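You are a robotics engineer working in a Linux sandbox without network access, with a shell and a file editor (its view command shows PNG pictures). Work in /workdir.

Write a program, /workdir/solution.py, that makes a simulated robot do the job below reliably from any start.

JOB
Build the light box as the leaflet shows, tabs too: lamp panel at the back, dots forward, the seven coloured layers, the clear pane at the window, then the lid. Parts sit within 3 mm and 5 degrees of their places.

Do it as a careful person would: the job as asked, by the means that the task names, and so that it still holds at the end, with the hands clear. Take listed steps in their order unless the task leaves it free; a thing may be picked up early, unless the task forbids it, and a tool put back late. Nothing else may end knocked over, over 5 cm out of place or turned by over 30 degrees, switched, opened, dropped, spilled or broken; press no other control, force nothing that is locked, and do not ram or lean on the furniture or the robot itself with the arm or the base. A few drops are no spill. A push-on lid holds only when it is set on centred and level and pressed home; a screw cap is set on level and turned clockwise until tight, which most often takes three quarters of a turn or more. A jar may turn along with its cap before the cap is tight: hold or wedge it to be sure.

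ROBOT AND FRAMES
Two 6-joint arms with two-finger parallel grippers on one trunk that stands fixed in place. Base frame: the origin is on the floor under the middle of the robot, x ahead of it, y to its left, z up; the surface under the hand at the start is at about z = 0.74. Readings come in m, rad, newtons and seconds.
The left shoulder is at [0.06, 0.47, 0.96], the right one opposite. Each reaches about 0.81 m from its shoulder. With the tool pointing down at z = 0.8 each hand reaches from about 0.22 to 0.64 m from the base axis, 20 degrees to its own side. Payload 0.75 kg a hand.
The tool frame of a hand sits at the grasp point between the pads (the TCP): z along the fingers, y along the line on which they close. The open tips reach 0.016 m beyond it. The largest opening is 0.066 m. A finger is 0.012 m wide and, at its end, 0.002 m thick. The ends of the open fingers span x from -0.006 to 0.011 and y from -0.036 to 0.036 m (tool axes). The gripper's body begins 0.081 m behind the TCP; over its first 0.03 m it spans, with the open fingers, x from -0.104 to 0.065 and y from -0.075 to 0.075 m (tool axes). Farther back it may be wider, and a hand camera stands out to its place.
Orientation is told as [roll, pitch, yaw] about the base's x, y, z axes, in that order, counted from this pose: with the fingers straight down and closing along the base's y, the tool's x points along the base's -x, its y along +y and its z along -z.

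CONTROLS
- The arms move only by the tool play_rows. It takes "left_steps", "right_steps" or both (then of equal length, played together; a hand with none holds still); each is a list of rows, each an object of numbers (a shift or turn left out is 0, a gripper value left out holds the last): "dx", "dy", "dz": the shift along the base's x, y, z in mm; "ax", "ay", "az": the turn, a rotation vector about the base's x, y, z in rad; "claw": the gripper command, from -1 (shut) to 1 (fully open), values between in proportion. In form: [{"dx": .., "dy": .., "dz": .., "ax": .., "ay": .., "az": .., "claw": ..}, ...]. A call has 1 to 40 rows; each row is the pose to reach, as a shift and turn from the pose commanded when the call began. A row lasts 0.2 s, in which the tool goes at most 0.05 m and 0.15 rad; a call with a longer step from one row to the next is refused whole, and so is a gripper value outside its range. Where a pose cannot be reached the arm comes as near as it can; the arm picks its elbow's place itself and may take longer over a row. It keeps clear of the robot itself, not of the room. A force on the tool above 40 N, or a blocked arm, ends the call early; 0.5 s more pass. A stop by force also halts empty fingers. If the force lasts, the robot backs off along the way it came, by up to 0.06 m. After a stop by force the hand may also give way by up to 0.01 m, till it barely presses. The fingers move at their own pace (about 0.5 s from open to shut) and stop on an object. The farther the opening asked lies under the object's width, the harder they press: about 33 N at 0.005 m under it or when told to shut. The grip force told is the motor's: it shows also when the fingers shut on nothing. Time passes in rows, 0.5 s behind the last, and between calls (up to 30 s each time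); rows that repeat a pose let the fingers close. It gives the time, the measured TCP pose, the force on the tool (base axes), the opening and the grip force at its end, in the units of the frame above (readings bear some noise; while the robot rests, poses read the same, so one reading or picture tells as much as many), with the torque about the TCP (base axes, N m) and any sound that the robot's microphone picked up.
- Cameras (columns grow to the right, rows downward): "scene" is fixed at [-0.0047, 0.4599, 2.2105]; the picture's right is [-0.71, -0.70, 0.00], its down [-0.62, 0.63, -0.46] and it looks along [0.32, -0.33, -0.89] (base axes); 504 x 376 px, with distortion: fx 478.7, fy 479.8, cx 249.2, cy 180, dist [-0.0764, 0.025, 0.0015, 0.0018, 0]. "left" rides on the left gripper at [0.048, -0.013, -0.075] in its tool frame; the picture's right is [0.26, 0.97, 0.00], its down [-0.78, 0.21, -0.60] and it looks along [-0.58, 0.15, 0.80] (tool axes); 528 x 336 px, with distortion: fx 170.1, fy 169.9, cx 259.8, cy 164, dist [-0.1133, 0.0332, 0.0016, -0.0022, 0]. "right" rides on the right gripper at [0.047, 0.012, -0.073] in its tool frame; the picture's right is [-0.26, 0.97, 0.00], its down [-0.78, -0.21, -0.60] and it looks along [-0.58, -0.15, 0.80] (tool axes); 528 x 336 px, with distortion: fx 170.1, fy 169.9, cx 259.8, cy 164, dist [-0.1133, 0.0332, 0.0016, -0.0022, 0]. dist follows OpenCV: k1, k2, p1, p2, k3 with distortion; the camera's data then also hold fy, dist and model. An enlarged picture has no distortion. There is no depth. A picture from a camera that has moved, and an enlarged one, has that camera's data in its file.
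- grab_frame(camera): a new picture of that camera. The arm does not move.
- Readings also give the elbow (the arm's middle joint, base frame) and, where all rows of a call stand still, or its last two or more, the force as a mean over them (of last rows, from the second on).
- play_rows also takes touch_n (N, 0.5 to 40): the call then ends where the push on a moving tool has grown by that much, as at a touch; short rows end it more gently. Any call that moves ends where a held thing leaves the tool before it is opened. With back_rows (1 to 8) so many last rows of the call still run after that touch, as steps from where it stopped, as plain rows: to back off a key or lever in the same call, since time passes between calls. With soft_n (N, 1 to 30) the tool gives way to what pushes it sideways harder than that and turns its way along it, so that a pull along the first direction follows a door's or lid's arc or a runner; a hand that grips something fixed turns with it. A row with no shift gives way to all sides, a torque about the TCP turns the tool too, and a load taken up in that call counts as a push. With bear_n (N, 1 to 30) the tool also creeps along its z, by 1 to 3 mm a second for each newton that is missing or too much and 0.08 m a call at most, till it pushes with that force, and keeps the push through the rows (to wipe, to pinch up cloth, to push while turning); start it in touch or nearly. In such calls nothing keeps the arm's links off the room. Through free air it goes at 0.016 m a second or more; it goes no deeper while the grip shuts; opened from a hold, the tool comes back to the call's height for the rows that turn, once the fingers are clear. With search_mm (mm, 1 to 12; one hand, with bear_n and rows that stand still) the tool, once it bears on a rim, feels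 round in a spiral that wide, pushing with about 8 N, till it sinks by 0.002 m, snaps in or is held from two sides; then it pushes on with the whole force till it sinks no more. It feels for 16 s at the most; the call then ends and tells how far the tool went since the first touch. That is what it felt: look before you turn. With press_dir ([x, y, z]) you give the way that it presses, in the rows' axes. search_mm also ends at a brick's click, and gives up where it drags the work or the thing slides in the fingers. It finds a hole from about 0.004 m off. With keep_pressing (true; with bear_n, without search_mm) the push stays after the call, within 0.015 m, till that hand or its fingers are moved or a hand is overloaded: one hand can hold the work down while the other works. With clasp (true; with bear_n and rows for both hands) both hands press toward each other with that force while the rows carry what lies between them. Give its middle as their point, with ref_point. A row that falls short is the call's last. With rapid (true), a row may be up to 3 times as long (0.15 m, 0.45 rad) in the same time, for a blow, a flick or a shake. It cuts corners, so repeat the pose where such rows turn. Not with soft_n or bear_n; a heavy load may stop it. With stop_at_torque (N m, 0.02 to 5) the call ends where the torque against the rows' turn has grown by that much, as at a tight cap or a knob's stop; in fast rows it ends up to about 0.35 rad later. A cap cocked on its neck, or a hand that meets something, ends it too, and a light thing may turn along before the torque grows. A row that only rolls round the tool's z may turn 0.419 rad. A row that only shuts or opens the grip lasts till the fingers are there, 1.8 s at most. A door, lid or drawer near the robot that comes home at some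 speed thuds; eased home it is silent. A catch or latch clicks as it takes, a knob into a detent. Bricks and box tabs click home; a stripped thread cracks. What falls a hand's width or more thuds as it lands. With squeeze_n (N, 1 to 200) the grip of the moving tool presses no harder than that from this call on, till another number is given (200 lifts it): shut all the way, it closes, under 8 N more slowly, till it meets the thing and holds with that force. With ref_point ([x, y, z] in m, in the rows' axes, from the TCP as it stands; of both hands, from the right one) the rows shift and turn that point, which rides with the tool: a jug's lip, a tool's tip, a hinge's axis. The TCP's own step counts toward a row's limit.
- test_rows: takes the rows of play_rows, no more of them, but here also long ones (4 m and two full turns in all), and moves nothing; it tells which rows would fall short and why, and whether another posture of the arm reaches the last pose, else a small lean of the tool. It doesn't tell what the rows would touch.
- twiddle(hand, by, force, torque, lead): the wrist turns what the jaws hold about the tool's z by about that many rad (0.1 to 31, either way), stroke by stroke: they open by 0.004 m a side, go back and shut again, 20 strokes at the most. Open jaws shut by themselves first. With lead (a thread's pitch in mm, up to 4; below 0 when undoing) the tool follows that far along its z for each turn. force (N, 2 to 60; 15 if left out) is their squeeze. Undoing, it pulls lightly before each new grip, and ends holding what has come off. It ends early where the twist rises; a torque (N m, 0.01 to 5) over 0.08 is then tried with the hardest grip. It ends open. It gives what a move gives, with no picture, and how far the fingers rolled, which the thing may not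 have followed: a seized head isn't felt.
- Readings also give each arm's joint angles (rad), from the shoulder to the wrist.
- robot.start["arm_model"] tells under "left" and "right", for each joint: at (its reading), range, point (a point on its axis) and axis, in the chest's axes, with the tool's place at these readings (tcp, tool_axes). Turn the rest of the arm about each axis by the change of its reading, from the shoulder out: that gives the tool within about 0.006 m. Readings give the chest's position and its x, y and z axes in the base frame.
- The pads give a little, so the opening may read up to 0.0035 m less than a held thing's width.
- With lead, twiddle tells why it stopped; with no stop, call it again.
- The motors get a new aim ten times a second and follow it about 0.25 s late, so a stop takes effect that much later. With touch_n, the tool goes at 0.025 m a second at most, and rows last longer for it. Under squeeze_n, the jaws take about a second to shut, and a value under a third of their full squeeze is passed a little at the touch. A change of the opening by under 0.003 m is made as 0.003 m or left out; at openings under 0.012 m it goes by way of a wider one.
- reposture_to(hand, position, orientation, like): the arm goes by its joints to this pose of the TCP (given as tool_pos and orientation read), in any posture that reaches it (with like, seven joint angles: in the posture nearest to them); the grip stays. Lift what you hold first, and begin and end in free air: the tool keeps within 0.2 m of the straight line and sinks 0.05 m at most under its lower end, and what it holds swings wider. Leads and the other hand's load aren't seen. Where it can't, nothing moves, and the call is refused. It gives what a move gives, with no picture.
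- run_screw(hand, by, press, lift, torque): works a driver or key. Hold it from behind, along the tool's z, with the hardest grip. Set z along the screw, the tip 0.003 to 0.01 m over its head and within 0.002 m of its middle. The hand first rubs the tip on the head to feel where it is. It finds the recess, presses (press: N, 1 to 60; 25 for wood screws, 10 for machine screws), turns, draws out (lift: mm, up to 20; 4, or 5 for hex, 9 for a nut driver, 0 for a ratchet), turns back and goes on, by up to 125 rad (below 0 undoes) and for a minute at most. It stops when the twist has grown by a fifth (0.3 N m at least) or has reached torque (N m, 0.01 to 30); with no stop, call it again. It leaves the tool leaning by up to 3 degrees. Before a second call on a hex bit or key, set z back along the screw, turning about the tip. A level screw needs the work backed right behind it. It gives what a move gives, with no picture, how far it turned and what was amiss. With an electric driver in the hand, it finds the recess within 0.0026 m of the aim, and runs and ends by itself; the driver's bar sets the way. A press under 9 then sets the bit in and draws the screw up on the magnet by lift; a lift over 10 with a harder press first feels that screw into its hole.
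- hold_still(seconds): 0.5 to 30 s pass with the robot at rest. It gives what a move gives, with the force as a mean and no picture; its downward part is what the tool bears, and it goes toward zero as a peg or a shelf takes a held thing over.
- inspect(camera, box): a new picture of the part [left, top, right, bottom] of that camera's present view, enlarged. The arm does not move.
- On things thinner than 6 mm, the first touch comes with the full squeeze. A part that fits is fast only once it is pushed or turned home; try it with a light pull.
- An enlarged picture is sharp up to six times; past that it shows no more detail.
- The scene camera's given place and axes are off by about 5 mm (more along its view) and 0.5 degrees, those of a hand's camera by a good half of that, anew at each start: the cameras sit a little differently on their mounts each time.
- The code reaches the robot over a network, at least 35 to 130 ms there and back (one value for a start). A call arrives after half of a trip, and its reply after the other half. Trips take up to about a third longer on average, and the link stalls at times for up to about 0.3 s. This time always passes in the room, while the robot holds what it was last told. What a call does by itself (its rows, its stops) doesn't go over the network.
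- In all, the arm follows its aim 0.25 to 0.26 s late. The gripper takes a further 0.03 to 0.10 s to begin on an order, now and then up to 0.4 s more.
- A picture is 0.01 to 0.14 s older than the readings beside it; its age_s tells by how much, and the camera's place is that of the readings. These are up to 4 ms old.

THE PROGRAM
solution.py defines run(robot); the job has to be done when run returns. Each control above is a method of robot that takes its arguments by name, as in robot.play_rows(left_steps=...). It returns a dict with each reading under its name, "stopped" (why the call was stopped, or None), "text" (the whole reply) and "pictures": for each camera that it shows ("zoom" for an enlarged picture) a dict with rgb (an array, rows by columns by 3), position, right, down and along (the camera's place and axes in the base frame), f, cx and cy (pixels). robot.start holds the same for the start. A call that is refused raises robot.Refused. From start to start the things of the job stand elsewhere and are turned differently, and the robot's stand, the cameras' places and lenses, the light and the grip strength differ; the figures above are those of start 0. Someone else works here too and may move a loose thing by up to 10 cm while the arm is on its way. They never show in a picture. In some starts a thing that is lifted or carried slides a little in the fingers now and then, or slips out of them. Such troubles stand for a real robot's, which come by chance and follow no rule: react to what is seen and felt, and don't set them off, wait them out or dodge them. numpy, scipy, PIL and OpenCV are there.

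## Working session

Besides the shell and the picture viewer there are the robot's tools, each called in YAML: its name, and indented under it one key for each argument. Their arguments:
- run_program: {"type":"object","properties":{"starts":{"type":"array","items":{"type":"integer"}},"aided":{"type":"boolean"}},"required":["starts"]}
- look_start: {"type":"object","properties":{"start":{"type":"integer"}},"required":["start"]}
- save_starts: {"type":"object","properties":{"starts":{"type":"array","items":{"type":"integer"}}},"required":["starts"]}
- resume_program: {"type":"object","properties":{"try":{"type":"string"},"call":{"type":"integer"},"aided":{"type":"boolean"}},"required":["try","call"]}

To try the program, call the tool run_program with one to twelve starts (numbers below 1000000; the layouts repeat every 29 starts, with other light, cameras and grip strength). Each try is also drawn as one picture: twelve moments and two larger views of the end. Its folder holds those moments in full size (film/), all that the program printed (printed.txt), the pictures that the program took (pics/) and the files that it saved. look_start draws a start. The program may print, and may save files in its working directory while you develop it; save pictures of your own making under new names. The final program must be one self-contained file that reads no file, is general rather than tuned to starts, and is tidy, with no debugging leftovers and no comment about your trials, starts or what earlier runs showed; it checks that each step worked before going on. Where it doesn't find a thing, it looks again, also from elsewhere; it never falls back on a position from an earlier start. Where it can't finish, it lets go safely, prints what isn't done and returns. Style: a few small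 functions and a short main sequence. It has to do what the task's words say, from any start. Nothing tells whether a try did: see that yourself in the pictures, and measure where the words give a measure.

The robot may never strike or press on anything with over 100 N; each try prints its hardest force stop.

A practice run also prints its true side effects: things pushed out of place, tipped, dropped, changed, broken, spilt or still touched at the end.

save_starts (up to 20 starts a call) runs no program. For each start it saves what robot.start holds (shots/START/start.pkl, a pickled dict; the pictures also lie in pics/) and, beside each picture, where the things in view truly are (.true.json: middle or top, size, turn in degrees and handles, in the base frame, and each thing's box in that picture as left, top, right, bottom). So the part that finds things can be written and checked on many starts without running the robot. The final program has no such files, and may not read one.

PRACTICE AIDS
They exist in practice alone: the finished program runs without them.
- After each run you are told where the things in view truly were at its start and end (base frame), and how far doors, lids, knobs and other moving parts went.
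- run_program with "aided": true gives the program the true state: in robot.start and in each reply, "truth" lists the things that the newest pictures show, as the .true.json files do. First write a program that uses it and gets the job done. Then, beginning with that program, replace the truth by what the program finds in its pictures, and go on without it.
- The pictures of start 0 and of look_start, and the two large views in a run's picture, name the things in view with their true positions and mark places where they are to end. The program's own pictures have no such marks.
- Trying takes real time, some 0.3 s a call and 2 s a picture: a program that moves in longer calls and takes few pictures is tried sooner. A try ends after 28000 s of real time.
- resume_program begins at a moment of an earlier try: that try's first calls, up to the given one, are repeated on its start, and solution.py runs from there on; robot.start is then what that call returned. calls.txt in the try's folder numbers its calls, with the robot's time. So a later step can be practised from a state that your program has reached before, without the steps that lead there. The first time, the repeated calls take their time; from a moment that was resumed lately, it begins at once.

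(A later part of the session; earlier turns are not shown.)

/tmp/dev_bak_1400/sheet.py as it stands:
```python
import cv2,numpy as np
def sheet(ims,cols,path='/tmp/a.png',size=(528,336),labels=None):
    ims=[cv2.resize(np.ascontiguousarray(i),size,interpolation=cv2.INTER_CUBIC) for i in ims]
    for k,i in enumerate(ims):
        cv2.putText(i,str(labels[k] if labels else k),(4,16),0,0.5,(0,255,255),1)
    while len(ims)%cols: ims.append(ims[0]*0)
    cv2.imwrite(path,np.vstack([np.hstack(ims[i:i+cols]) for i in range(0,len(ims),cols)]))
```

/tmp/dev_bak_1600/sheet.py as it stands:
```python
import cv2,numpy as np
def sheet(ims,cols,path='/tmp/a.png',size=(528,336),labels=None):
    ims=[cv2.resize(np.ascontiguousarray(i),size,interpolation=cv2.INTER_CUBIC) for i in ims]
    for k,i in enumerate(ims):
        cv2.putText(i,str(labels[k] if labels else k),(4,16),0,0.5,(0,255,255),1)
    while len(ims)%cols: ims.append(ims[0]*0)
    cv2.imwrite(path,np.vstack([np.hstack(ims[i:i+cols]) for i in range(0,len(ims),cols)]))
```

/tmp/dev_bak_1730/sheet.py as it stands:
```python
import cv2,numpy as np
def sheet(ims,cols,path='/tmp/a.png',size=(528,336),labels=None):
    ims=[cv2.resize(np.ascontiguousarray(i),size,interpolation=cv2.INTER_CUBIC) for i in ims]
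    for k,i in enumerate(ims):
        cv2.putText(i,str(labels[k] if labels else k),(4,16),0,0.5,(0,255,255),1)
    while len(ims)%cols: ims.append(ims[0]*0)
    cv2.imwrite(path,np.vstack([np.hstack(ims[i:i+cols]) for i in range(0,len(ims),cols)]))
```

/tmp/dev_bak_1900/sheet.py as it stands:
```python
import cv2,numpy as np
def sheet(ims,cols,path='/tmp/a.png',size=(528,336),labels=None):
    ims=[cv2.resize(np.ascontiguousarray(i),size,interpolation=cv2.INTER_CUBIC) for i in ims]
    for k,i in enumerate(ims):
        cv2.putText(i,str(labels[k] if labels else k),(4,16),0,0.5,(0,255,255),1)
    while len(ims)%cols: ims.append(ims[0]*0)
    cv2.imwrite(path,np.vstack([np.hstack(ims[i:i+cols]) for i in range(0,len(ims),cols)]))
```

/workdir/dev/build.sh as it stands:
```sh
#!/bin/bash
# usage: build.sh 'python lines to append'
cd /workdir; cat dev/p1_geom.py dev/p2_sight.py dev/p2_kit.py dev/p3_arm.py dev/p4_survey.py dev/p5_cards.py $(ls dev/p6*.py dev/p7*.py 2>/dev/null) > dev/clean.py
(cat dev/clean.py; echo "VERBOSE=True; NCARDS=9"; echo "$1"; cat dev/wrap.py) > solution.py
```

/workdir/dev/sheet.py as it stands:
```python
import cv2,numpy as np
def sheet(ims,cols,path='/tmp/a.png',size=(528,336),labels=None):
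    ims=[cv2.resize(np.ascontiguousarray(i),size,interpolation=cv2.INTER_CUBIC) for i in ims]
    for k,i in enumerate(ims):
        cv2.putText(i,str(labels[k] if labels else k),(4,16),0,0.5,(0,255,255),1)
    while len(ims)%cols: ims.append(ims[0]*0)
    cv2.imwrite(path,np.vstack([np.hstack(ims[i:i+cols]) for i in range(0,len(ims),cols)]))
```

run_program:
  starts: [300,301,302,303,304,305,306,307,308,309,310,312]

```text
start 300: the program ran to its end; ended at 529 s after 398 calls; force stops 0; side effects: none; picture: runs/047_start300/film.png
truly, at the start (base frame, m): clear pane middle [0.432, -0.175, 0.801], turned -90.0 degrees; purple landscape layer middle [0.492, 0.235, 0.801], turned -90.0 degrees; blue landscape layer middle [0.465, -0.175, 0.801], turned -90.0 degrees; teal landscape layer middle [0.452, 0.235, 0.801], turned -90.0 degrees; green landscape layer middle [0.502, -0.175, 0.801], turned -90.0 degrees; yellow landscape layer middle [0.572, 0.235, 0.801], turned -90.0 degrees; orange landscape layer middle [0.532, 0.235, 0.801], turned -90.0 degrees; pink landscape layer middle [0.537, -0.175, 0.801], turned -90.0 degrees; white lamp panel middle [0.612, 0.235, 0.801], turned -90.0 degrees; wooden light box lid middle [0.663, -0.155, 0.776], turned -144.0 degrees; white light box frame middle [0.495, 0.03, 0.794], turned -90.0 degrees
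truly, at the end (base frame, m): clear pane middle [0.451, 0.03, 0.809], turned -90.0 degrees; purple landscape layer middle [0.462, 0.03, 0.809], turned -90.0 degrees; teal landscape layer middle [0.484, 0.03, 0.809], turned -90.0 degrees; wooden light box lid middle [0.495, 0.03, 0.861], turned -90.0 degrees
Trouble: the left camera does not show the teal layer where it should be
The light box is built.

start 301: the program ran to its end; ended at 490 s after 376 calls; force stops 0; side effects: none; picture: runs/047_start301/film.png
truly, at the start (base frame, m): clear pane middle [0.432, -0.175, 0.801], turned -90.0 degrees; purple landscape layer middle [0.492, 0.235, 0.801], turned -90.0 degrees; blue landscape layer middle [0.465, -0.175, 0.801], turned -90.0 degrees; teal landscape layer middle [0.452, 0.235, 0.801], turned -90.0 degrees; green landscape layer middle [0.502, -0.175, 0.801], turned -90.0 degrees; yellow landscape layer middle [0.572, 0.235, 0.801], turned -90.0 degrees; orange landscape layer middle [0.532, 0.235, 0.801], turned -90.0 degrees; pink landscape layer middle [0.537, -0.175, 0.801], turned -90.0 degrees; white lamp panel middle [0.612, 0.235, 0.801], turned -90.0 degrees; wooden light box lid middle [0.66, -0.16, 0.776], turned 137.0 degrees; white light box frame middle [0.495, 0.03, 0.794], turned -90.0 degrees; teal box lid flap middle [0.6, 0.914, 0.741], turned to 0.0 degrees (shut 90.0, open 0.0)
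truly, at the end (base frame, m): clear pane middle [0.451, 0.03, 0.809], turned -90.0 degrees; purple landscape layer middle [0.462, 0.03, 0.809], turned -90.0 degrees; teal landscape layer middle [0.484, 0.03, 0.809], turned -90.0 degrees; wooden light box lid middle [0.495, 0.03, 0.861], turned 89.0 degrees
truly, parts that move: teal box lid flap turns from 90 (shut) to 0 (open) degrees: 0 at the start, 0 to 0 on the way, 0 at the end
The light box is built.

start 302: the program ran to its end; ended at 542 s after 384 calls; force stops 0; side effects: none; picture: runs/047_start302/film.png
truly, at the start (base frame, m): clear pane middle [0.432, -0.175, 0.801], turned -90.0 degrees; purple landscape layer middle [0.492, 0.235, 0.801], turned -90.0 degrees; blue landscape layer middle [0.465, -0.175, 0.801], turned -90.0 degrees; teal landscape layer middle [0.452, 0.235, 0.801], turned -90.0 degrees; green landscape layer middle [0.502, -0.175, 0.801], turned -90.0 degrees; yellow landscape layer middle [0.572, 0.235, 0.801], turned -90.0 degrees; orange landscape layer middle [0.532, 0.235, 0.801], turned -90.0 degrees; pink landscape layer middle [0.537, -0.175, 0.801], turned -90.0 degrees; white lamp panel middle [0.612, 0.235, 0.801], turned -90.0 degrees; wooden light box lid middle [0.633, -0.085, 0.776], turned 88.0 degrees; white light box frame middle [0.495, 0.03, 0.794], turned -90.0 degrees; slate project board middle [0.565, 0.03, 0.755], turned -90.0 degrees; teal box lid flap middle [0.6, 0.914, 0.741], turned to 0.0 degrees (shut 90.0, open 0.0)
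truly, at the end (base frame, m): clear pane middle [0.451, 0.03, 0.809], turned -90.0 degrees; purple landscape layer middle [0.462, 0.031, 0.809], turned -90.0 degrees; teal landscape layer middle [0.484, 0.03, 0.809], turned -90.0 degrees; orange landscape layer middle [0.517, 0.03, 0.809], turned -90.0 degrees; wooden light box lid middle [0.494, 0.03, 0.861], turned 90.0 degrees
truly, parts that move: teal box lid flap turns from 90 (shut) to 0 (open) degrees: 0 at the start, 0 to 0 on the way, 0 at the end
The light box is built.

start 303: the program ran to its end; ended at 488 s after 367 calls; force stops 0; side effects: none; picture: runs/047_start303/film.png
truly, at the start (base frame, m): clear pane middle [0.432, -0.175, 0.801], turned -90.0 degrees; purple landscape layer middle [0.492, 0.235, 0.801], turned -90.0 degrees; blue landscape layer middle [0.465, -0.175, 0.801], turned -90.0 degrees; teal landscape layer middle [0.452, 0.235, 0.801], turned -90.0 degrees; green landscape layer middle [0.502, -0.175, 0.801], turned -90.0 degrees; yellow landscape layer middle [0.572, 0.235, 0.801], turned -90.0 degrees; orange landscape layer middle [0.532, 0.235, 0.801], turned -90.0 degrees; pink landscape layer middle [0.537, -0.175, 0.801], turned -90.0 degrees; white lamp panel middle [0.612, 0.235, 0.801], turned -90.0 degrees; wooden light box lid middle [0.658, -0.136, 0.776], turned 101.0 degrees; white light box frame middle [0.495, 0.03, 0.794], turned -90.0 degrees; slate project board middle [0.565, 0.03, 0.755], turned -90.0 degrees
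truly, at the end (base frame, m): clear pane middle [0.451, 0.03, 0.809], turned -90.0 degrees; purple landscape layer middle [0.462, 0.03, 0.809], turned -90.0 degrees; blue landscape layer middle [0.473, 0.03, 0.809], turned -90.0 degrees; teal landscape layer middle [0.484, 0.03, 0.809], turned -90.0 degrees; green landscape layer middle [0.495, 0.03, 0.809], turned -90.0 degrees; yellow landscape layer middle [0.506, 0.03, 0.809], turned -90.0 degrees; orange landscape layer middle [0.517, 0.03, 0.809], turned -90.0 degrees; pink landscape layer middle [0.528, 0.03, 0.809], turned -90.0 degrees; white lamp panel middle [0.539, 0.029, 0.809], turned -90.0 degrees; wooden light box lid middle [0.495, 0.029, 0.861], turned 90.0 degrees
The light box is built.

start 304: the program ran to its end; ended at 518 s after 387 calls; force stops 0; side effects: none; picture: runs/047_start304/film.png
truly, at the start (base frame, m): clear pane middle [0.432, -0.175, 0.801], turned -90.0 degrees; purple landscape layer middle [0.492, 0.235, 0.801], turned -90.0 degrees; blue landscape layer middle [0.465, -0.175, 0.801], turned -90.0 degrees; teal landscape layer middle [0.452, 0.235, 0.801], turned -90.0 degrees; green landscape layer middle [0.502, -0.175, 0.801], turned -90.0 degrees; yellow landscape layer middle [0.572, 0.235, 0.801], turned -90.0 degrees; orange landscape layer middle [0.532, 0.235, 0.801], turned -90.0 degrees; pink landscape layer middle [0.537, -0.175, 0.801], turned -90.0 degrees; white lamp panel middle [0.612, 0.235, 0.801], turned -90.0 degrees; wooden light box lid middle [0.635, -0.175, 0.776], turned -90.0 degrees; white light box frame middle [0.495, 0.03, 0.794], turned -90.0 degrees; slate project board middle [0.565, 0.03, 0.755],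 turned -90.0 degrees; teal box lid flap middle [0.6, 0.914, 0.741], turned to 0.0 degrees (shut 90.0, open 0.0)
truly, at the end (base frame, m): clear pane middle [0.451, 0.03, 0.809], turned -90.0 degrees; purple landscape layer middle [0.461, 0.031, 0.809], turned -90.0 degrees; teal landscape layer middle [0.484, 0.03, 0.809], turned -90.0 degrees; wooden light box lid middle [0.496, 0.031, 0.861], turned -90.0 degrees
truly, parts that move: teal box lid flap turns from 90 (shut) to 0 (open) degrees: 0 at the start, 0 to 0 on the way, 0 at the end
The light box is built.

start 305: the program ran to its end; ended at 534 s after 387 calls; force stops 0; side effects: none; picture: runs/047_start305/film.png
truly, at the start (base frame, m): clear pane middle [0.432, -0.175, 0.801], turned -90.0 degrees; purple landscape layer middle [0.492, 0.235, 0.801], turned -90.0 degrees; blue landscape layer middle [0.465, -0.175, 0.801], turned -90.0 degrees; teal landscape layer middle [0.452, 0.235, 0.801], turned -90.0 degrees; green landscape layer middle [0.502, -0.175, 0.801], turned -90.0 degrees; yellow landscape layer middle [0.572, 0.235, 0.801], turned -90.0 degrees; orange landscape layer middle [0.532, 0.235, 0.801], turned -90.0 degrees; pink landscape layer middle [0.537, -0.175, 0.801], turned -90.0 degrees; white lamp panel middle [0.612, 0.235, 0.801], turned -90.0 degrees; wooden light box lid middle [0.635, -0.175, 0.776], turned -90.0 degrees; white light box frame middle [0.495, 0.03, 0.794], turned -90.0 degrees; teal box right lid wing middle [0.501, 1.005, 0.741], turned to 0.0 degrees (shut 90.0, open 0.0); teal box lid flap middle [0.6, 0.914, 0.741], turned to 0.0 degrees (shut 90.0, open 0.0)
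truly, at the end (base frame, m): clear pane middle [0.451, 0.03, 0.809], turned -90.0 degrees; purple landscape layer middle [0.462, 0.03, 0.809], turned -90.0 degrees; blue landscape layer middle [0.473, 0.03, 0.809], turned -90.0 degrees; teal landscape layer middle [0.484, 0.031, 0.809], turned -90.0 degrees; yellow landscape layer middle [0.506, 0.03, 0.809], turned -90.0 degrees; orange landscape layer middle [0.517, 0.03, 0.809], turned -90.0 degrees; white lamp panel middle [0.539, 0.03, 0.809], turned -90.0 degrees; wooden light box lid middle [0.494, 0.031, 0.861], turned -90.0 degrees
truly, parts that move: teal box right lid wing turns from 90 (shut) to 0 (open) degrees: 0 at the start, 0 to 0 on the way, 0 at the end; teal box lid flap turns from 90 (shut) to 0 (open) degrees: 0 at the start, 0 to 0 on the way, 0 at the end
The light box is built.

start 306: the program ran to its end; ended at 268 s after 222 calls; force stops 0; side effects: none; picture: runs/047_start306/film.png
truly, at the start (base frame, m): clear pane middle [0.432, -0.175, 0.801], turned -90.0 degrees; purple landscape layer middle [0.492, 0.235, 0.801], turned -90.0 degrees; blue landscape layer middle [0.465, -0.175, 0.801], turned -90.0 degrees; teal landscape layer middle [0.452, 0.235, 0.801], turned -90.0 degrees; green landscape layer middle [0.502, -0.175, 0.801], turned -90.0 degrees; yellow landscape layer middle [0.572, 0.235, 0.801], turned -90.0 degrees; orange landscape layer middle [0.532, 0.235, 0.801], turned -90.0 degrees; pink landscape layer middle [0.537, -0.175, 0.801], turned -90.0 degrees; white lamp panel middle [0.612, 0.235, 0.801], turned -90.0 degrees; wooden light box lid middle [0.667, -0.171, 0.776], turned -63.0 degrees; white light box frame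 middle [0.495, 0.03, 0.794], turned -90.0 degrees; slate project board middle [0.565, 0.03, 0.755], turned -90.0 degrees; teal box lid flap middle [0.6, 0.914, 0.741], turned to 0.0 degrees (shut 90.0, open 0.0)
truly, at the end (base frame, m): clear pane middle [0.432, -0.175, 0.801], turned -90.0 degrees; purple landscape layer middle [0.492, 0.235, 0.801], turned -90.0 degrees; blue landscape layer middle [0.465, -0.175, 0.801], turned -90.0 degrees; teal landscape layer middle [0.45, 0.235, 0.801], turned -90.0 degrees; green landscape layer middle [0.5, -0.175, 0.801], turned -90.0 degrees; yellow landscape layer middle [0.57, 0.235, 0.801], turned -90.0 degrees; orange landscape layer middle [0.591, 0.38, 0.749], turned -88.0 degrees; pink landscape layer middle [0.528, 0.03, 0.809], turned -90.0 degrees; white lamp panel middle [0.539, 0.03, 0.809], turned -90.0 degrees; wooden light box lid middle [0.667, -0.171, 0.776], turned -63.0 degrees
truly, parts that move: teal box lid flap turns from 90 (shut) to 0 (open) degrees: 0 at the start, 0 to 0 on the way, 0 at the end
Trouble: the left arm was stopped: stopped in row 6 (left hand): the held thing left the tool; the commanded pose is now the measured one
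Trouble: the orange layer is not to be seen
Trouble: the orange layer is not to be seen
Trouble: the orange layer is not to be seen
Trouble: the orange layer is not to be seen
Trouble: the orange layer is not to be seen
Trouble: the orange layer is not to be seen
Trouble: the orange layer is not to be seen
Trouble: the orange layer is not to be seen
Trouble: the orange layer is not to be seen
Not in place: orange layer, yellow layer, green layer, teal layer, blue layer, purple layer, clear pane, lid

start 307: the program ran to its end; ended at 515 s after 389 calls; force stops 0; side effects: none; picture: runs/047_start307/film.png
truly, at the start (base frame, m): clear pane middle [0.432, -0.175, 0.801], turned -90.0 degrees; purple landscape layer middle [0.492, 0.235, 0.801], turned -90.0 degrees; blue landscape layer middle [0.465, -0.175, 0.801], turned -90.0 degrees; teal landscape layer middle [0.452, 0.235, 0.801], turned -90.0 degrees; green landscape layer middle [0.502, -0.175, 0.801], turned -90.0 degrees; yellow landscape layer middle [0.572, 0.235, 0.801], turned -90.0 degrees; orange landscape layer middle [0.532, 0.235, 0.801], turned -90.0 degrees; pink landscape layer middle [0.537, -0.175, 0.801], turned -90.0 degrees; white lamp panel middle [0.612, 0.235, 0.801], turned -90.0 degrees; wooden light box lid middle [0.667, -0.105, 0.776], turned 66.0 degrees; white light box frame middle [0.495, 0.03, 0.794], turned -90.0 degrees
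truly, at the end (base frame, m): clear pane middle [0.451, 0.03, 0.809], turned -90.0 degrees; purple landscape layer middle [0.462, 0.03, 0.809], turned -90.0 degrees; blue landscape layer middle [0.473, 0.03, 0.809], turned -90.0 degrees; teal landscape layer middle [0.484, 0.03, 0.809], turned -90.0 degrees; green landscape layer middle [0.495, 0.03, 0.809], turned -90.0 degrees; yellow landscape layer middle [0.505, 0.03, 0.809], turned -90.0 degrees; orange landscape layer middle [0.517, 0.03, 0.809], turned -90.0 degrees; white lamp panel middle [0.539, 0.03, 0.809], turned -90.0 degrees; wooden light box lid middle [0.496, 0.031, 0.861], turned 90.0 degrees
The light box is built.

start 308: the program ran to its end; ended at 499 s after 370 calls; force stops 0; side effects: none; picture: runs/047_start308/film.png
truly, at the start (base frame, m): clear pane middle [0.432, -0.275, 0.801], turned -90.0 degrees; purple landscape layer middle [0.492, 0.135, 0.801], turned -90.0 degrees; blue landscape layer middle [0.465, -0.275, 0.801], turned -90.0 degrees; teal landscape layer middle [0.452, 0.135, 0.801], turned -90.0 degrees; green landscape layer middle [0.502, -0.275, 0.801], turned -90.0 degrees; yellow landscape layer middle [0.572, 0.135, 0.801], turned -90.0 degrees; orange landscape layer middle [0.532, 0.135, 0.801], turned -90.0 degrees; pink landscape layer middle [0.537, -0.275, 0.801], turned -90.0 degrees; white lamp panel middle [0.612, 0.135, 0.801], turned -90.0 degrees; wooden light box lid middle [0.656, -0.165, 0.776], turned 13.0 degrees; teal box lid flap middle [0.6, 0.814, 0.741], turned to 0.0 degrees (shut 90.0, open 0.0); white light box frame middle [0.495, -0.07, 0.794], turned -90.0 degrees; teal box lid middle [0.6, 0.908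, 0.741], turned to 0.0 degrees (shut 90.0, open 0.0); teal box right back ear middle [0.491, 1.008, 0.741], turned to 0.0 degrees (shut 90.0, open 0.0); slate project board middle [0.565, -0.07, 0.755], turned -90.0 degrees
truly, at the end (base frame, m): clear pane middle [0.451, -0.07, 0.809], turned -90.0 degrees; purple landscape layer middle [0.462, -0.07, 0.809], turned -90.0 degrees; teal landscape layer middle [0.484, -0.069, 0.809], turned -90.0 degrees; wooden light box lid middle [0.495, -0.07, 0.861], turned 89.0 degrees
truly, parts that move: teal box lid flap turns from 90 (shut) to 0 (open) degrees: 0 at the start, 0 to 0 on the way, 0 at the end; teal box lid turns from 90 (shut) to 0 (open) degrees: 0 at the start, 0 to 0 on the way, 0 at the end; teal box right back ear turns from 90 (shut) to 0 (open) degrees: 0 at the start, 0 to 0 on the way, 0 at the end
The light box is built.

start 309: the program ran to its end; ended at 492 s after 356 calls; force stops 0; side effects: none; picture: runs/047_start309/film.png
truly, at the start (base frame, m): clear pane middle [0.432, -0.175, 0.801], turned -90.0 degrees; purple landscape layer middle [0.492, 0.235, 0.801], turned -90.0 degrees; blue landscape layer middle [0.465, -0.175, 0.801], turned -90.0 degrees; teal landscape layer middle [0.452, 0.235, 0.801], turned -90.0 degrees; green landscape layer middle [0.502, -0.175, 0.801], turned -90.0 degrees; yellow landscape layer middle [0.572, 0.235, 0.801], turned -90.0 degrees; orange landscape layer middle [0.532, 0.235, 0.801], turned -90.0 degrees; pink landscape layer middle [0.537, -0.175, 0.801], turned -90.0 degrees; white lamp panel middle [0.612, 0.235, 0.801], turned -90.0 degrees; wooden light box lid middle [0.701, -0.173, 0.776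], turned -92.0 degrees; white light box frame middle [0.495, 0.03, 0.794], turned -90.0 degrees; slate project board middle [0.565, 0.03, 0.755], turned -90.0 degrees; teal box right lid wing middle [0.501, 1.005, 0.741], turned to 0.0 degrees (shut 90.0, open 0.0); teal box lid flap middle [0.6, 0.914, 0.741], turned to 0.0 degrees (shut 90.0, open 0.0)
truly, at the end (base frame, m): clear pane middle [0.451, 0.03, 0.809], turned -90.0 degrees; purple landscape layer middle [0.462, 0.031, 0.809], turned -90.0 degrees; teal landscape layer middle [0.484, 0.03, 0.809], turned -90.0 degrees; wooden light box lid middle [0.494, 0.03, 0.861], turned -90.0 degrees
truly, parts that move: teal box right lid wing turns from 90 (shut) to 0 (open) degrees: 0 at the start, 0 to 0 on the way, 0 at the end; teal box lid flap turns from 90 (shut) to 0 (open) degrees: 0 at the start, 0 to 0 on the way, 0 at the end
The light box is built.

start 310: the program ran to its end; ended at 523 s after 398 calls; force stops 0; side effects: none; picture: runs/047_start310/film.png
truly, at the start (base frame, m): clear pane middle [0.432, -0.175, 0.801], turned -90.0 degrees; purple landscape layer middle [0.492, 0.235, 0.801], turned -90.0 degrees; blue landscape layer middle [0.465, -0.175, 0.801], turned -90.0 degrees; teal landscape layer middle [0.452, 0.235, 0.801], turned -90.0 degrees; green landscape layer middle [0.502, -0.175, 0.801], turned -90.0 degrees; yellow landscape layer middle [0.572, 0.235, 0.801], turned -90.0 degrees; orange landscape layer middle [0.532, 0.235, 0.801], turned -90.0 degrees; pink landscape layer middle [0.537, -0.175, 0.801], turned -90.0 degrees; white lamp panel middle [0.612, 0.235, 0.801], turned -90.0 degrees; wooden light box lid middle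 [0.682, -0.199, 0.776], turned -88.0 degrees; white light box frame middle [0.495, 0.03, 0.794], turned -90.0 degrees; slate project board middle [0.565, 0.03, 0.755], turned -90.0 degrees; teal box lid flap middle [0.6, 0.914, 0.741], turned to 0.0 degrees (shut 90.0, open 0.0)
truly, at the end (base frame, m): clear pane middle [0.451, 0.03, 0.809], turned -90.0 degrees; purple landscape layer middle [0.462, 0.03, 0.809], turned -90.0 degrees; teal landscape layer middle [0.484, 0.03, 0.809], turned -90.0 degrees; wooden light box lid middle [0.494, 0.031, 0.861], turned -90.0 degrees
truly, parts that move: teal box lid flap turns from 90 (shut) to 0 (open) degrees: 0 at the start, 0 to 0 on the way, 0 at the end
The light box is built.

start 312: the program ran to its end; ended at 512 s after 390 calls; force stops 0; side effects: none; picture: runs/047_start312/film.png
truly, at the start (base frame, m): clear pane middle [0.432, -0.275, 0.801], turned -90.0 degrees; purple landscape layer middle [0.492, 0.135, 0.801], turned -90.0 degrees; blue landscape layer middle [0.465, -0.275, 0.801], turned -90.0 degrees; teal landscape layer middle [0.452, 0.135, 0.801], turned -90.0 degrees; green landscape layer middle [0.502, -0.275, 0.801], turned -90.0 degrees; yellow landscape layer middle [0.572, 0.135, 0.801], turned -90.0 degrees; orange landscape layer middle [0.532, 0.135, 0.801], turned -90.0 degrees; pink landscape layer middle [0.537, -0.275, 0.801], turned -90.0 degrees; white lamp panel middle [0.612, 0.135, 0.801], turned -90.0 degrees; wooden light box lid middle [0.648, -0.235, 0.776], turned -80.0 degrees; white light box frame middle [0.495, -0.07, 0.794], turned -90.0 degrees; teal box lid flap middle [0.6, 0.814, 0.741], turned to 0.0 degrees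 (shut 90.0, open 0.0); slate project board middle [0.565, -0.07, 0.755], turned -90.0 degrees; teal box lid middle [0.6, 0.908, 0.741], turned to 0.0 degrees (shut 90.0, open 0.0); teal box right back ear middle [0.491, 1.008, 0.741], turned to 0.0 degrees (shut 90.0, open 0.0)
truly, at the end (base frame, m): clear pane middle [0.451, -0.07, 0.809], turned -90.0 degrees; purple landscape layer middle [0.462, -0.07, 0.809], turned -90.0 degrees; teal landscape layer middle [0.484, -0.071, 0.809], turned -90.0 degrees; orange landscape layer middle [0.517, -0.07, 0.809], turned -90.0 degrees; wooden light box lid middle [0.495, -0.071, 0.861], turned -90.0 degrees
truly, parts that move: teal box lid flap turns from 90 (shut) to 0 (open) degrees: 0 at the start, 0 to 0 on the way, 0 at the end; teal box lid turns from 90 (shut) to 0 (open) degrees: 0 at the start, 0 to 0 on the way, 0 at the end; teal box right back ear turns from 90 (shut) to 0 (open) degrees: 0 at the start, 0 to 0 on the way, 0 at the end
The light box is built.
```

```bash
cd /workdir; cat /tmp/upics.py /tmp/calls.py; grep -n "held thing" runs/047_start306/calls.txt | cut -c1-250; ls runs/047_start306 runs/047_start306/film; cat runs/047_start306/printed.txt | head -5
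```

```text
import sys,glob,cv2,numpy as np,os; sys.path.insert(0,'/workdir/dev')
from sheet import sheet
d=glob.glob(f'/workdir/runs/{sys.argv[1]}*')[0]
ins=[int(l.split()[0]) for l in open(d+'/calls.txt') if l.split()[-1]=='inspect']
files=sorted(glob.glob(d+'/pics/*zoom.png'),key=lambda f:int(os.path.basename(f).split('_')[0]))
print(len(ins),len(files)); at=dict(zip(ins,files))
ims=[np.uint8(255*(cv2.imread(at[int(n)])/255.)**.7) for n in sys.argv[2:]]
n=len(ims); sheet(ims,2 if n<5 else 3,size=(760,482) if n<5 else (600,381),labels=sys.argv[2:])
import pickle,numpy as np,sys,glob
d=glob.glob(f'/workdir/runs/{sys.argv[1]}*')[0]
st,C=pickle.load(open(d+'/log.pkl','rb'))
for i in range(int(sys.argv[2]),int(sys.argv[3])+1):
    n,k,r=C[i-1]
    if n=='play_rows':
        h='left' if 'left_steps' in k else 'right'
        print(i,h,len(k[h+'_steps']),k[h+'_steps'][-1].get('claw'),round(r['t']),np.round(r[h+'_tool_pos'],3),np.round(r[h+'_orientation'],2),r[h+'_opening'],np.round(np.array(r[h+'_joint angles'])[[0,1,3,4,5,6]],2),r[h+'_elbow'],(r['stopped'] or '')[:30])
runs/047_start306:
calls.txt
film
film.png
pics
printed.txt
solution.py

runs/047_start306/film:
00_0s.png
01_20s.png
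02_37s.png
03_58s.png
04_78s.png
05_94s.png
06_119s.png
07_141s.png
08_166s.png
09_197s.png
10_233s.png
11_268s.png
Trouble: the left arm was stopped: stopped in row 6 (left hand): the held thing left the tool; the commanded pose is now the measured one
Trouble: the orange layer is not to be seen
Trouble: the orange layer is not to be seen
Trouble: the orange layer is not to be seen
Trouble: the orange layer is not to be seen
```

View /workdir/runs/047_start306/film.png

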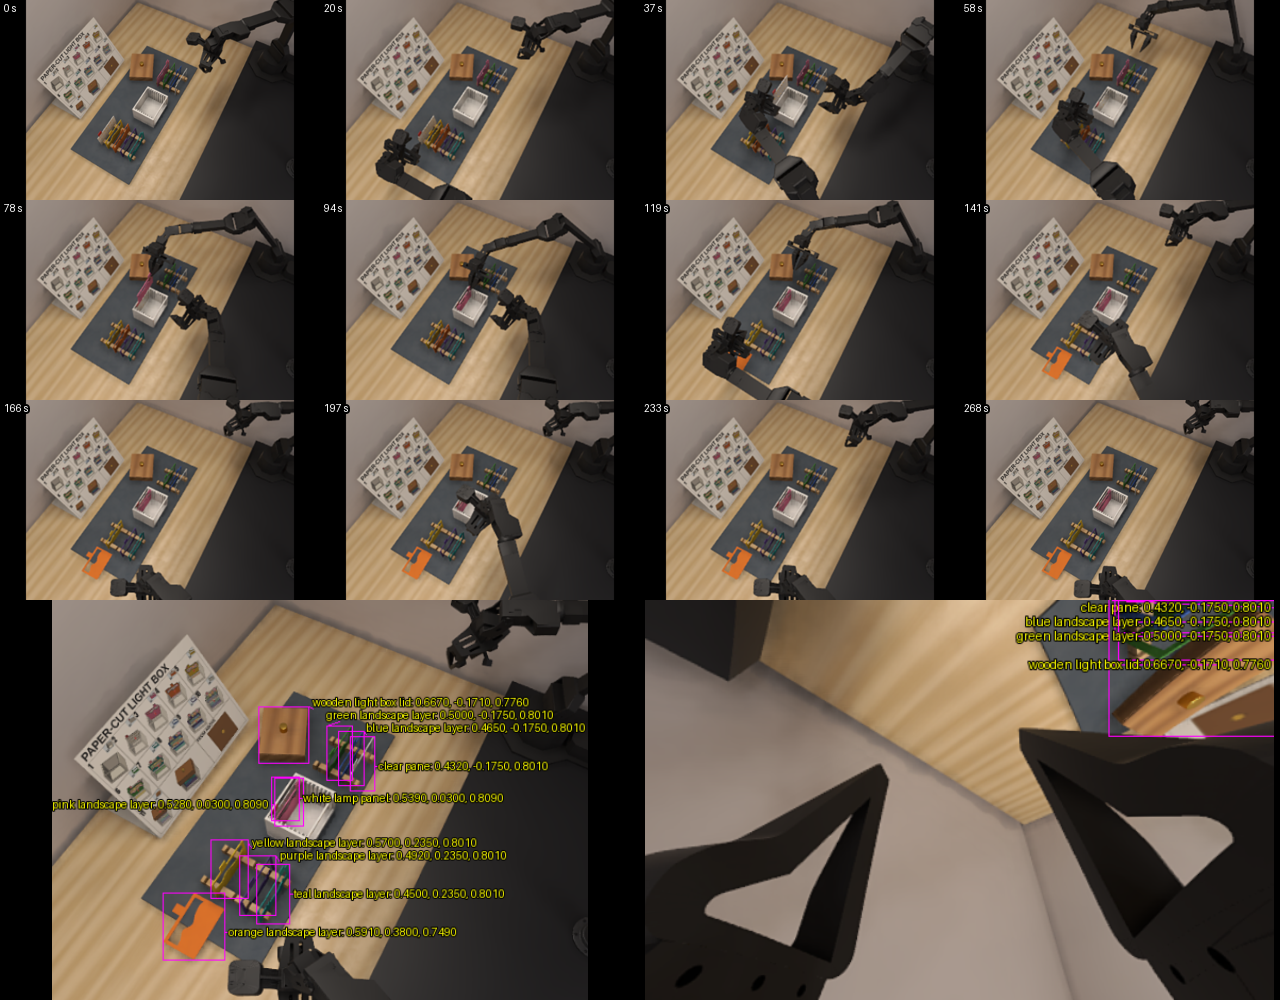

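```bash
cd /workdir; sed -n 84,104p runs/047_start306/calls.txt | cut -c1-200; sed -n 1,3p runs/047_start306/calls.txt | cut -c1-300
```

```text
84 110.6 s inspect
85 112.8 s play_rows
86 112.8 s inspect
87 114.9 s play_rows
88 116.4 s play_rows
89 118.5 s play_rows
90 119.5 s play_rows
91 125.1 s play_rows
92 126.1 s play_rows
93 126.1 s inspect
94 127.9 s play_rows
95 132.9 s play_rows
96 134.4 s play_rows
97 134.4 s inspect
98 134.6 s inspect
99 135.7 s inspect
100 138.2 s play_rows
101 138.2 s inspect
102 138.7 s inspect
103 140.7 s play_rows
104 140.7 s inspect
1 2.7 s play_rows
2 3.6 s play_rows
3 3.7 s inspect
```

```bash
cd /workdir; python /tmp/upics.py 047_start306 82 84 86 2>&1; grep -n "inspect" runs/047_start306/calls.txt | sed -n 28,40p
```

```text
111 111
64:64 83.0 s inspect
65:65 83.3 s inspect
67:67 85.7 s inspect
68:68 86.1 s inspect
70:70 88.6 s inspect
71:71 89.0 s inspect
73:73 91.1 s inspect
74:74 91.4 s inspect
80:80 99.8 s inspect
82:82 106.8 s inspect
84:84 110.6 s inspect
86:86 112.8 s inspect
93:93 126.1 s inspect
```

View /tmp/a.png

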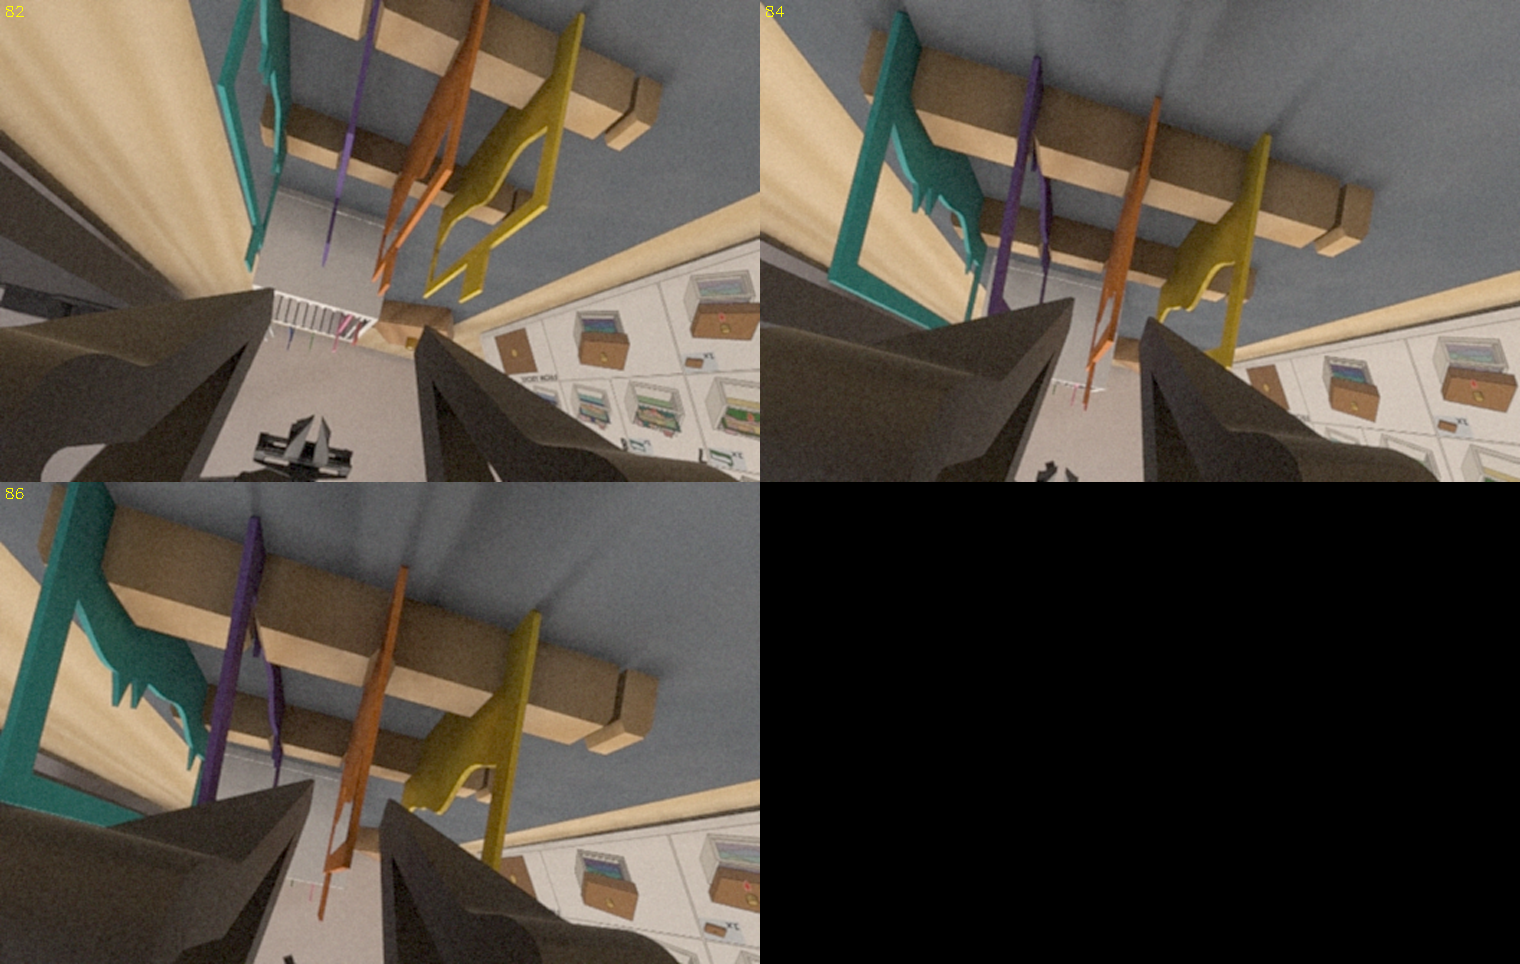

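```bash
cd /workdir; cp solution.py /tmp/final_1930.py; dev/build.sh "VERBOSE=False"; cat dev/truth.py; cat dev/events.py | head -30; cat dev/slides.py | head -30
```

```text
import sys,glob,pickle
d=glob.glob(f'/workdir/runs/{sys.argv[1]}*')[0]
st,C=pickle.load(open(d+'/log.pkl','rb')); last={}
for i,r in enumerate([st]+[c[2] for c in C]):
    out=[]
    for t in r.get('truth') or []:
        if 'centre' not in t or 'tilt' not in t: continue
        v=(t['centre'],t['yaw'],t['tilt']); n=t['name'].split(); n=n[-1] if n[-1] in('lid','frame','pane','board') else n[1] if n[1]=='lamp' else n[0]
        if n in last and last[n]!=v and (len(sys.argv)<3 or n in sys.argv[2:]): out.append(f"{n} {[round(1000*x) for x in v[0]]} {v[1]} {v[2]}")
        last[n]=v
    if out: print(i,'; '.join(out))
"""events.py RUNPREFIX...: moments at which a held thing moved relative to the hand, by truth"""
import glob,sys,pickle,numpy as np
from scipy.spatial.transform import Rotation as R
for d in sorted(sum((glob.glob(f'/workdir/runs/{a}*') for a in sys.argv[1:]),[])):
    try: st,C=pickle.load(open(d+'/log.pkl','rb'))
    except Exception: continue
    out=[]; prev={}; n0={}
    for i,(n,k,r) in enumerate(C,1):
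        if n!='play_rows': continue
        T={t['name']:t for t in r.get('truth') or [] if 'centre' in t and 'tilt' in t and t['centre'][2]>0.76 and 'frame' not in t['name'] and 'leaflet' not in t['name']}
        for h in('left','right'):
            if h+'_steps' not in k: continue
            p=np.array(r[h+'_tool_pos']); shut=r[h+'_grip_force']>10
            if h in prev and prev[h][0] in T and shut:
                nm,dist,tilt,t0=prev[h]; t=T[nm]; dd=np.linalg.norm(p-t['centre']); n0[h]+=1
                if abs(dd-dist)>0.007 or (t['tilt']-tilt>6): out.append(f"{nm.split()[0 if 'lid' not in nm else -1][:5]}@{i} move{n0[h]} t+{r['t']-t0:.0f} d{1000*(dd-dist):.0f} tilt{t['tilt']}")
                prev[h]=(nm,dd,t['tilt'],t0)
            elif shut and T and h not in prev:
                nm=min(T,key=lambda a:np.linalg.norm(p-T[a]['centre'])); prev[h]=(nm,np.linalg.norm(p-T[nm]['centre']),T[nm]['tilt'],r['t']); n0[h]=0
            elif not shut: prev.pop(h,None)
    if out: print(d[14:],' | '.join(out[:7]))
import re,glob,sys,numpy as np,pickle
for d in sorted(sum((glob.glob(f'/workdir/runs/{a}*') for a in sys.argv[1:]),[])):
    out=[]; last=None
    for l in open(d+'/notes.txt'):
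        m=re.match(r'\[(\d+)\] (?:held|card) (\w+) +\[([^\]]*)\] +\[([^\]]*)\]',l)
        if m and m[2]!=last and m[2]!='lid':
            v=np.array(m[4].split(),float); out.append(f"{m[2][:2]} {v[0]:.0f},{v[2]:.0f},{v[4]:.0f}"); last=m[2]
    print(d[14:],' '.join(out))
    st,C=pickle.load(open(d+'/log.pkl','rb')); last={}
    for i,r in enumerate([st]+[c[2] for c in C]):
        for t in r.get('truth') or []:
            n=t['name']
            if 'centre' in t and 'tilt' in t:
                c=np.array(t['centre'])
                if n in last and np.linalg.norm(c-last[n])>0.012 and abs(c[2]-last[n][2])<0.003 and c[2]<0.806: print('   moved',i,n,last[n],c)
                last[n]=c
```

run_program:
  starts: [306]
  aided: true

```text
start 306: the program ran to its end; ended at 476 s after 370 calls; force stops 0; side effects: none; picture: runs/048_start306/film.png
truly, at the start (base frame, m): clear pane middle [0.432, -0.175, 0.801], turned -90.0 degrees; purple landscape layer middle [0.492, 0.235, 0.801], turned -90.0 degrees; blue landscape layer middle [0.465, -0.175, 0.801], turned -90.0 degrees; teal landscape layer middle [0.452, 0.235, 0.801], turned -90.0 degrees; green landscape layer middle [0.502, -0.175, 0.801], turned -90.0 degrees; yellow landscape layer middle [0.572, 0.235, 0.801], turned -90.0 degrees; orange landscape layer middle [0.532, 0.235, 0.801], turned -90.0 degrees; pink landscape layer middle [0.537, -0.175, 0.801], turned -90.0 degrees; white lamp panel middle [0.612, 0.235, 0.801], turned -90.0 degrees; wooden light box lid middle [0.667, -0.171, 0.776], turned -63.0 degrees; white light box frame middle [0.495, 0.03, 0.794], turned -90.0 degrees; slate project board middle [0.565, 0.03, 0.755], turned -90.0 degrees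; teal box lid flap middle [0.6, 0.914, 0.741], turned to 0.0 degrees (shut 90.0, open 0.0)
truly, at the end (base frame, m): clear pane middle [0.451, 0.03, 0.809], turned -90.0 degrees; purple landscape layer middle [0.462, 0.029, 0.809], turned -90.0 degrees; teal landscape layer middle [0.484, 0.03, 0.809], turned -90.0 degrees; yellow landscape layer middle [0.506, 0.029, 0.809], turned -90.0 degrees; orange landscape layer middle [0.517, 0.03, 0.809], turned -90.0 degrees; wooden light box lid middle [0.494, 0.03, 0.861], turned -90.0 degrees
truly, parts that move: teal box lid flap turns from 90 (shut) to 0 (open) degrees: 0 at the start, 0 to 0 on the way, 0 at the end
The light box is built.
cpu 47 t 476.3 calls 370 pics 153
```

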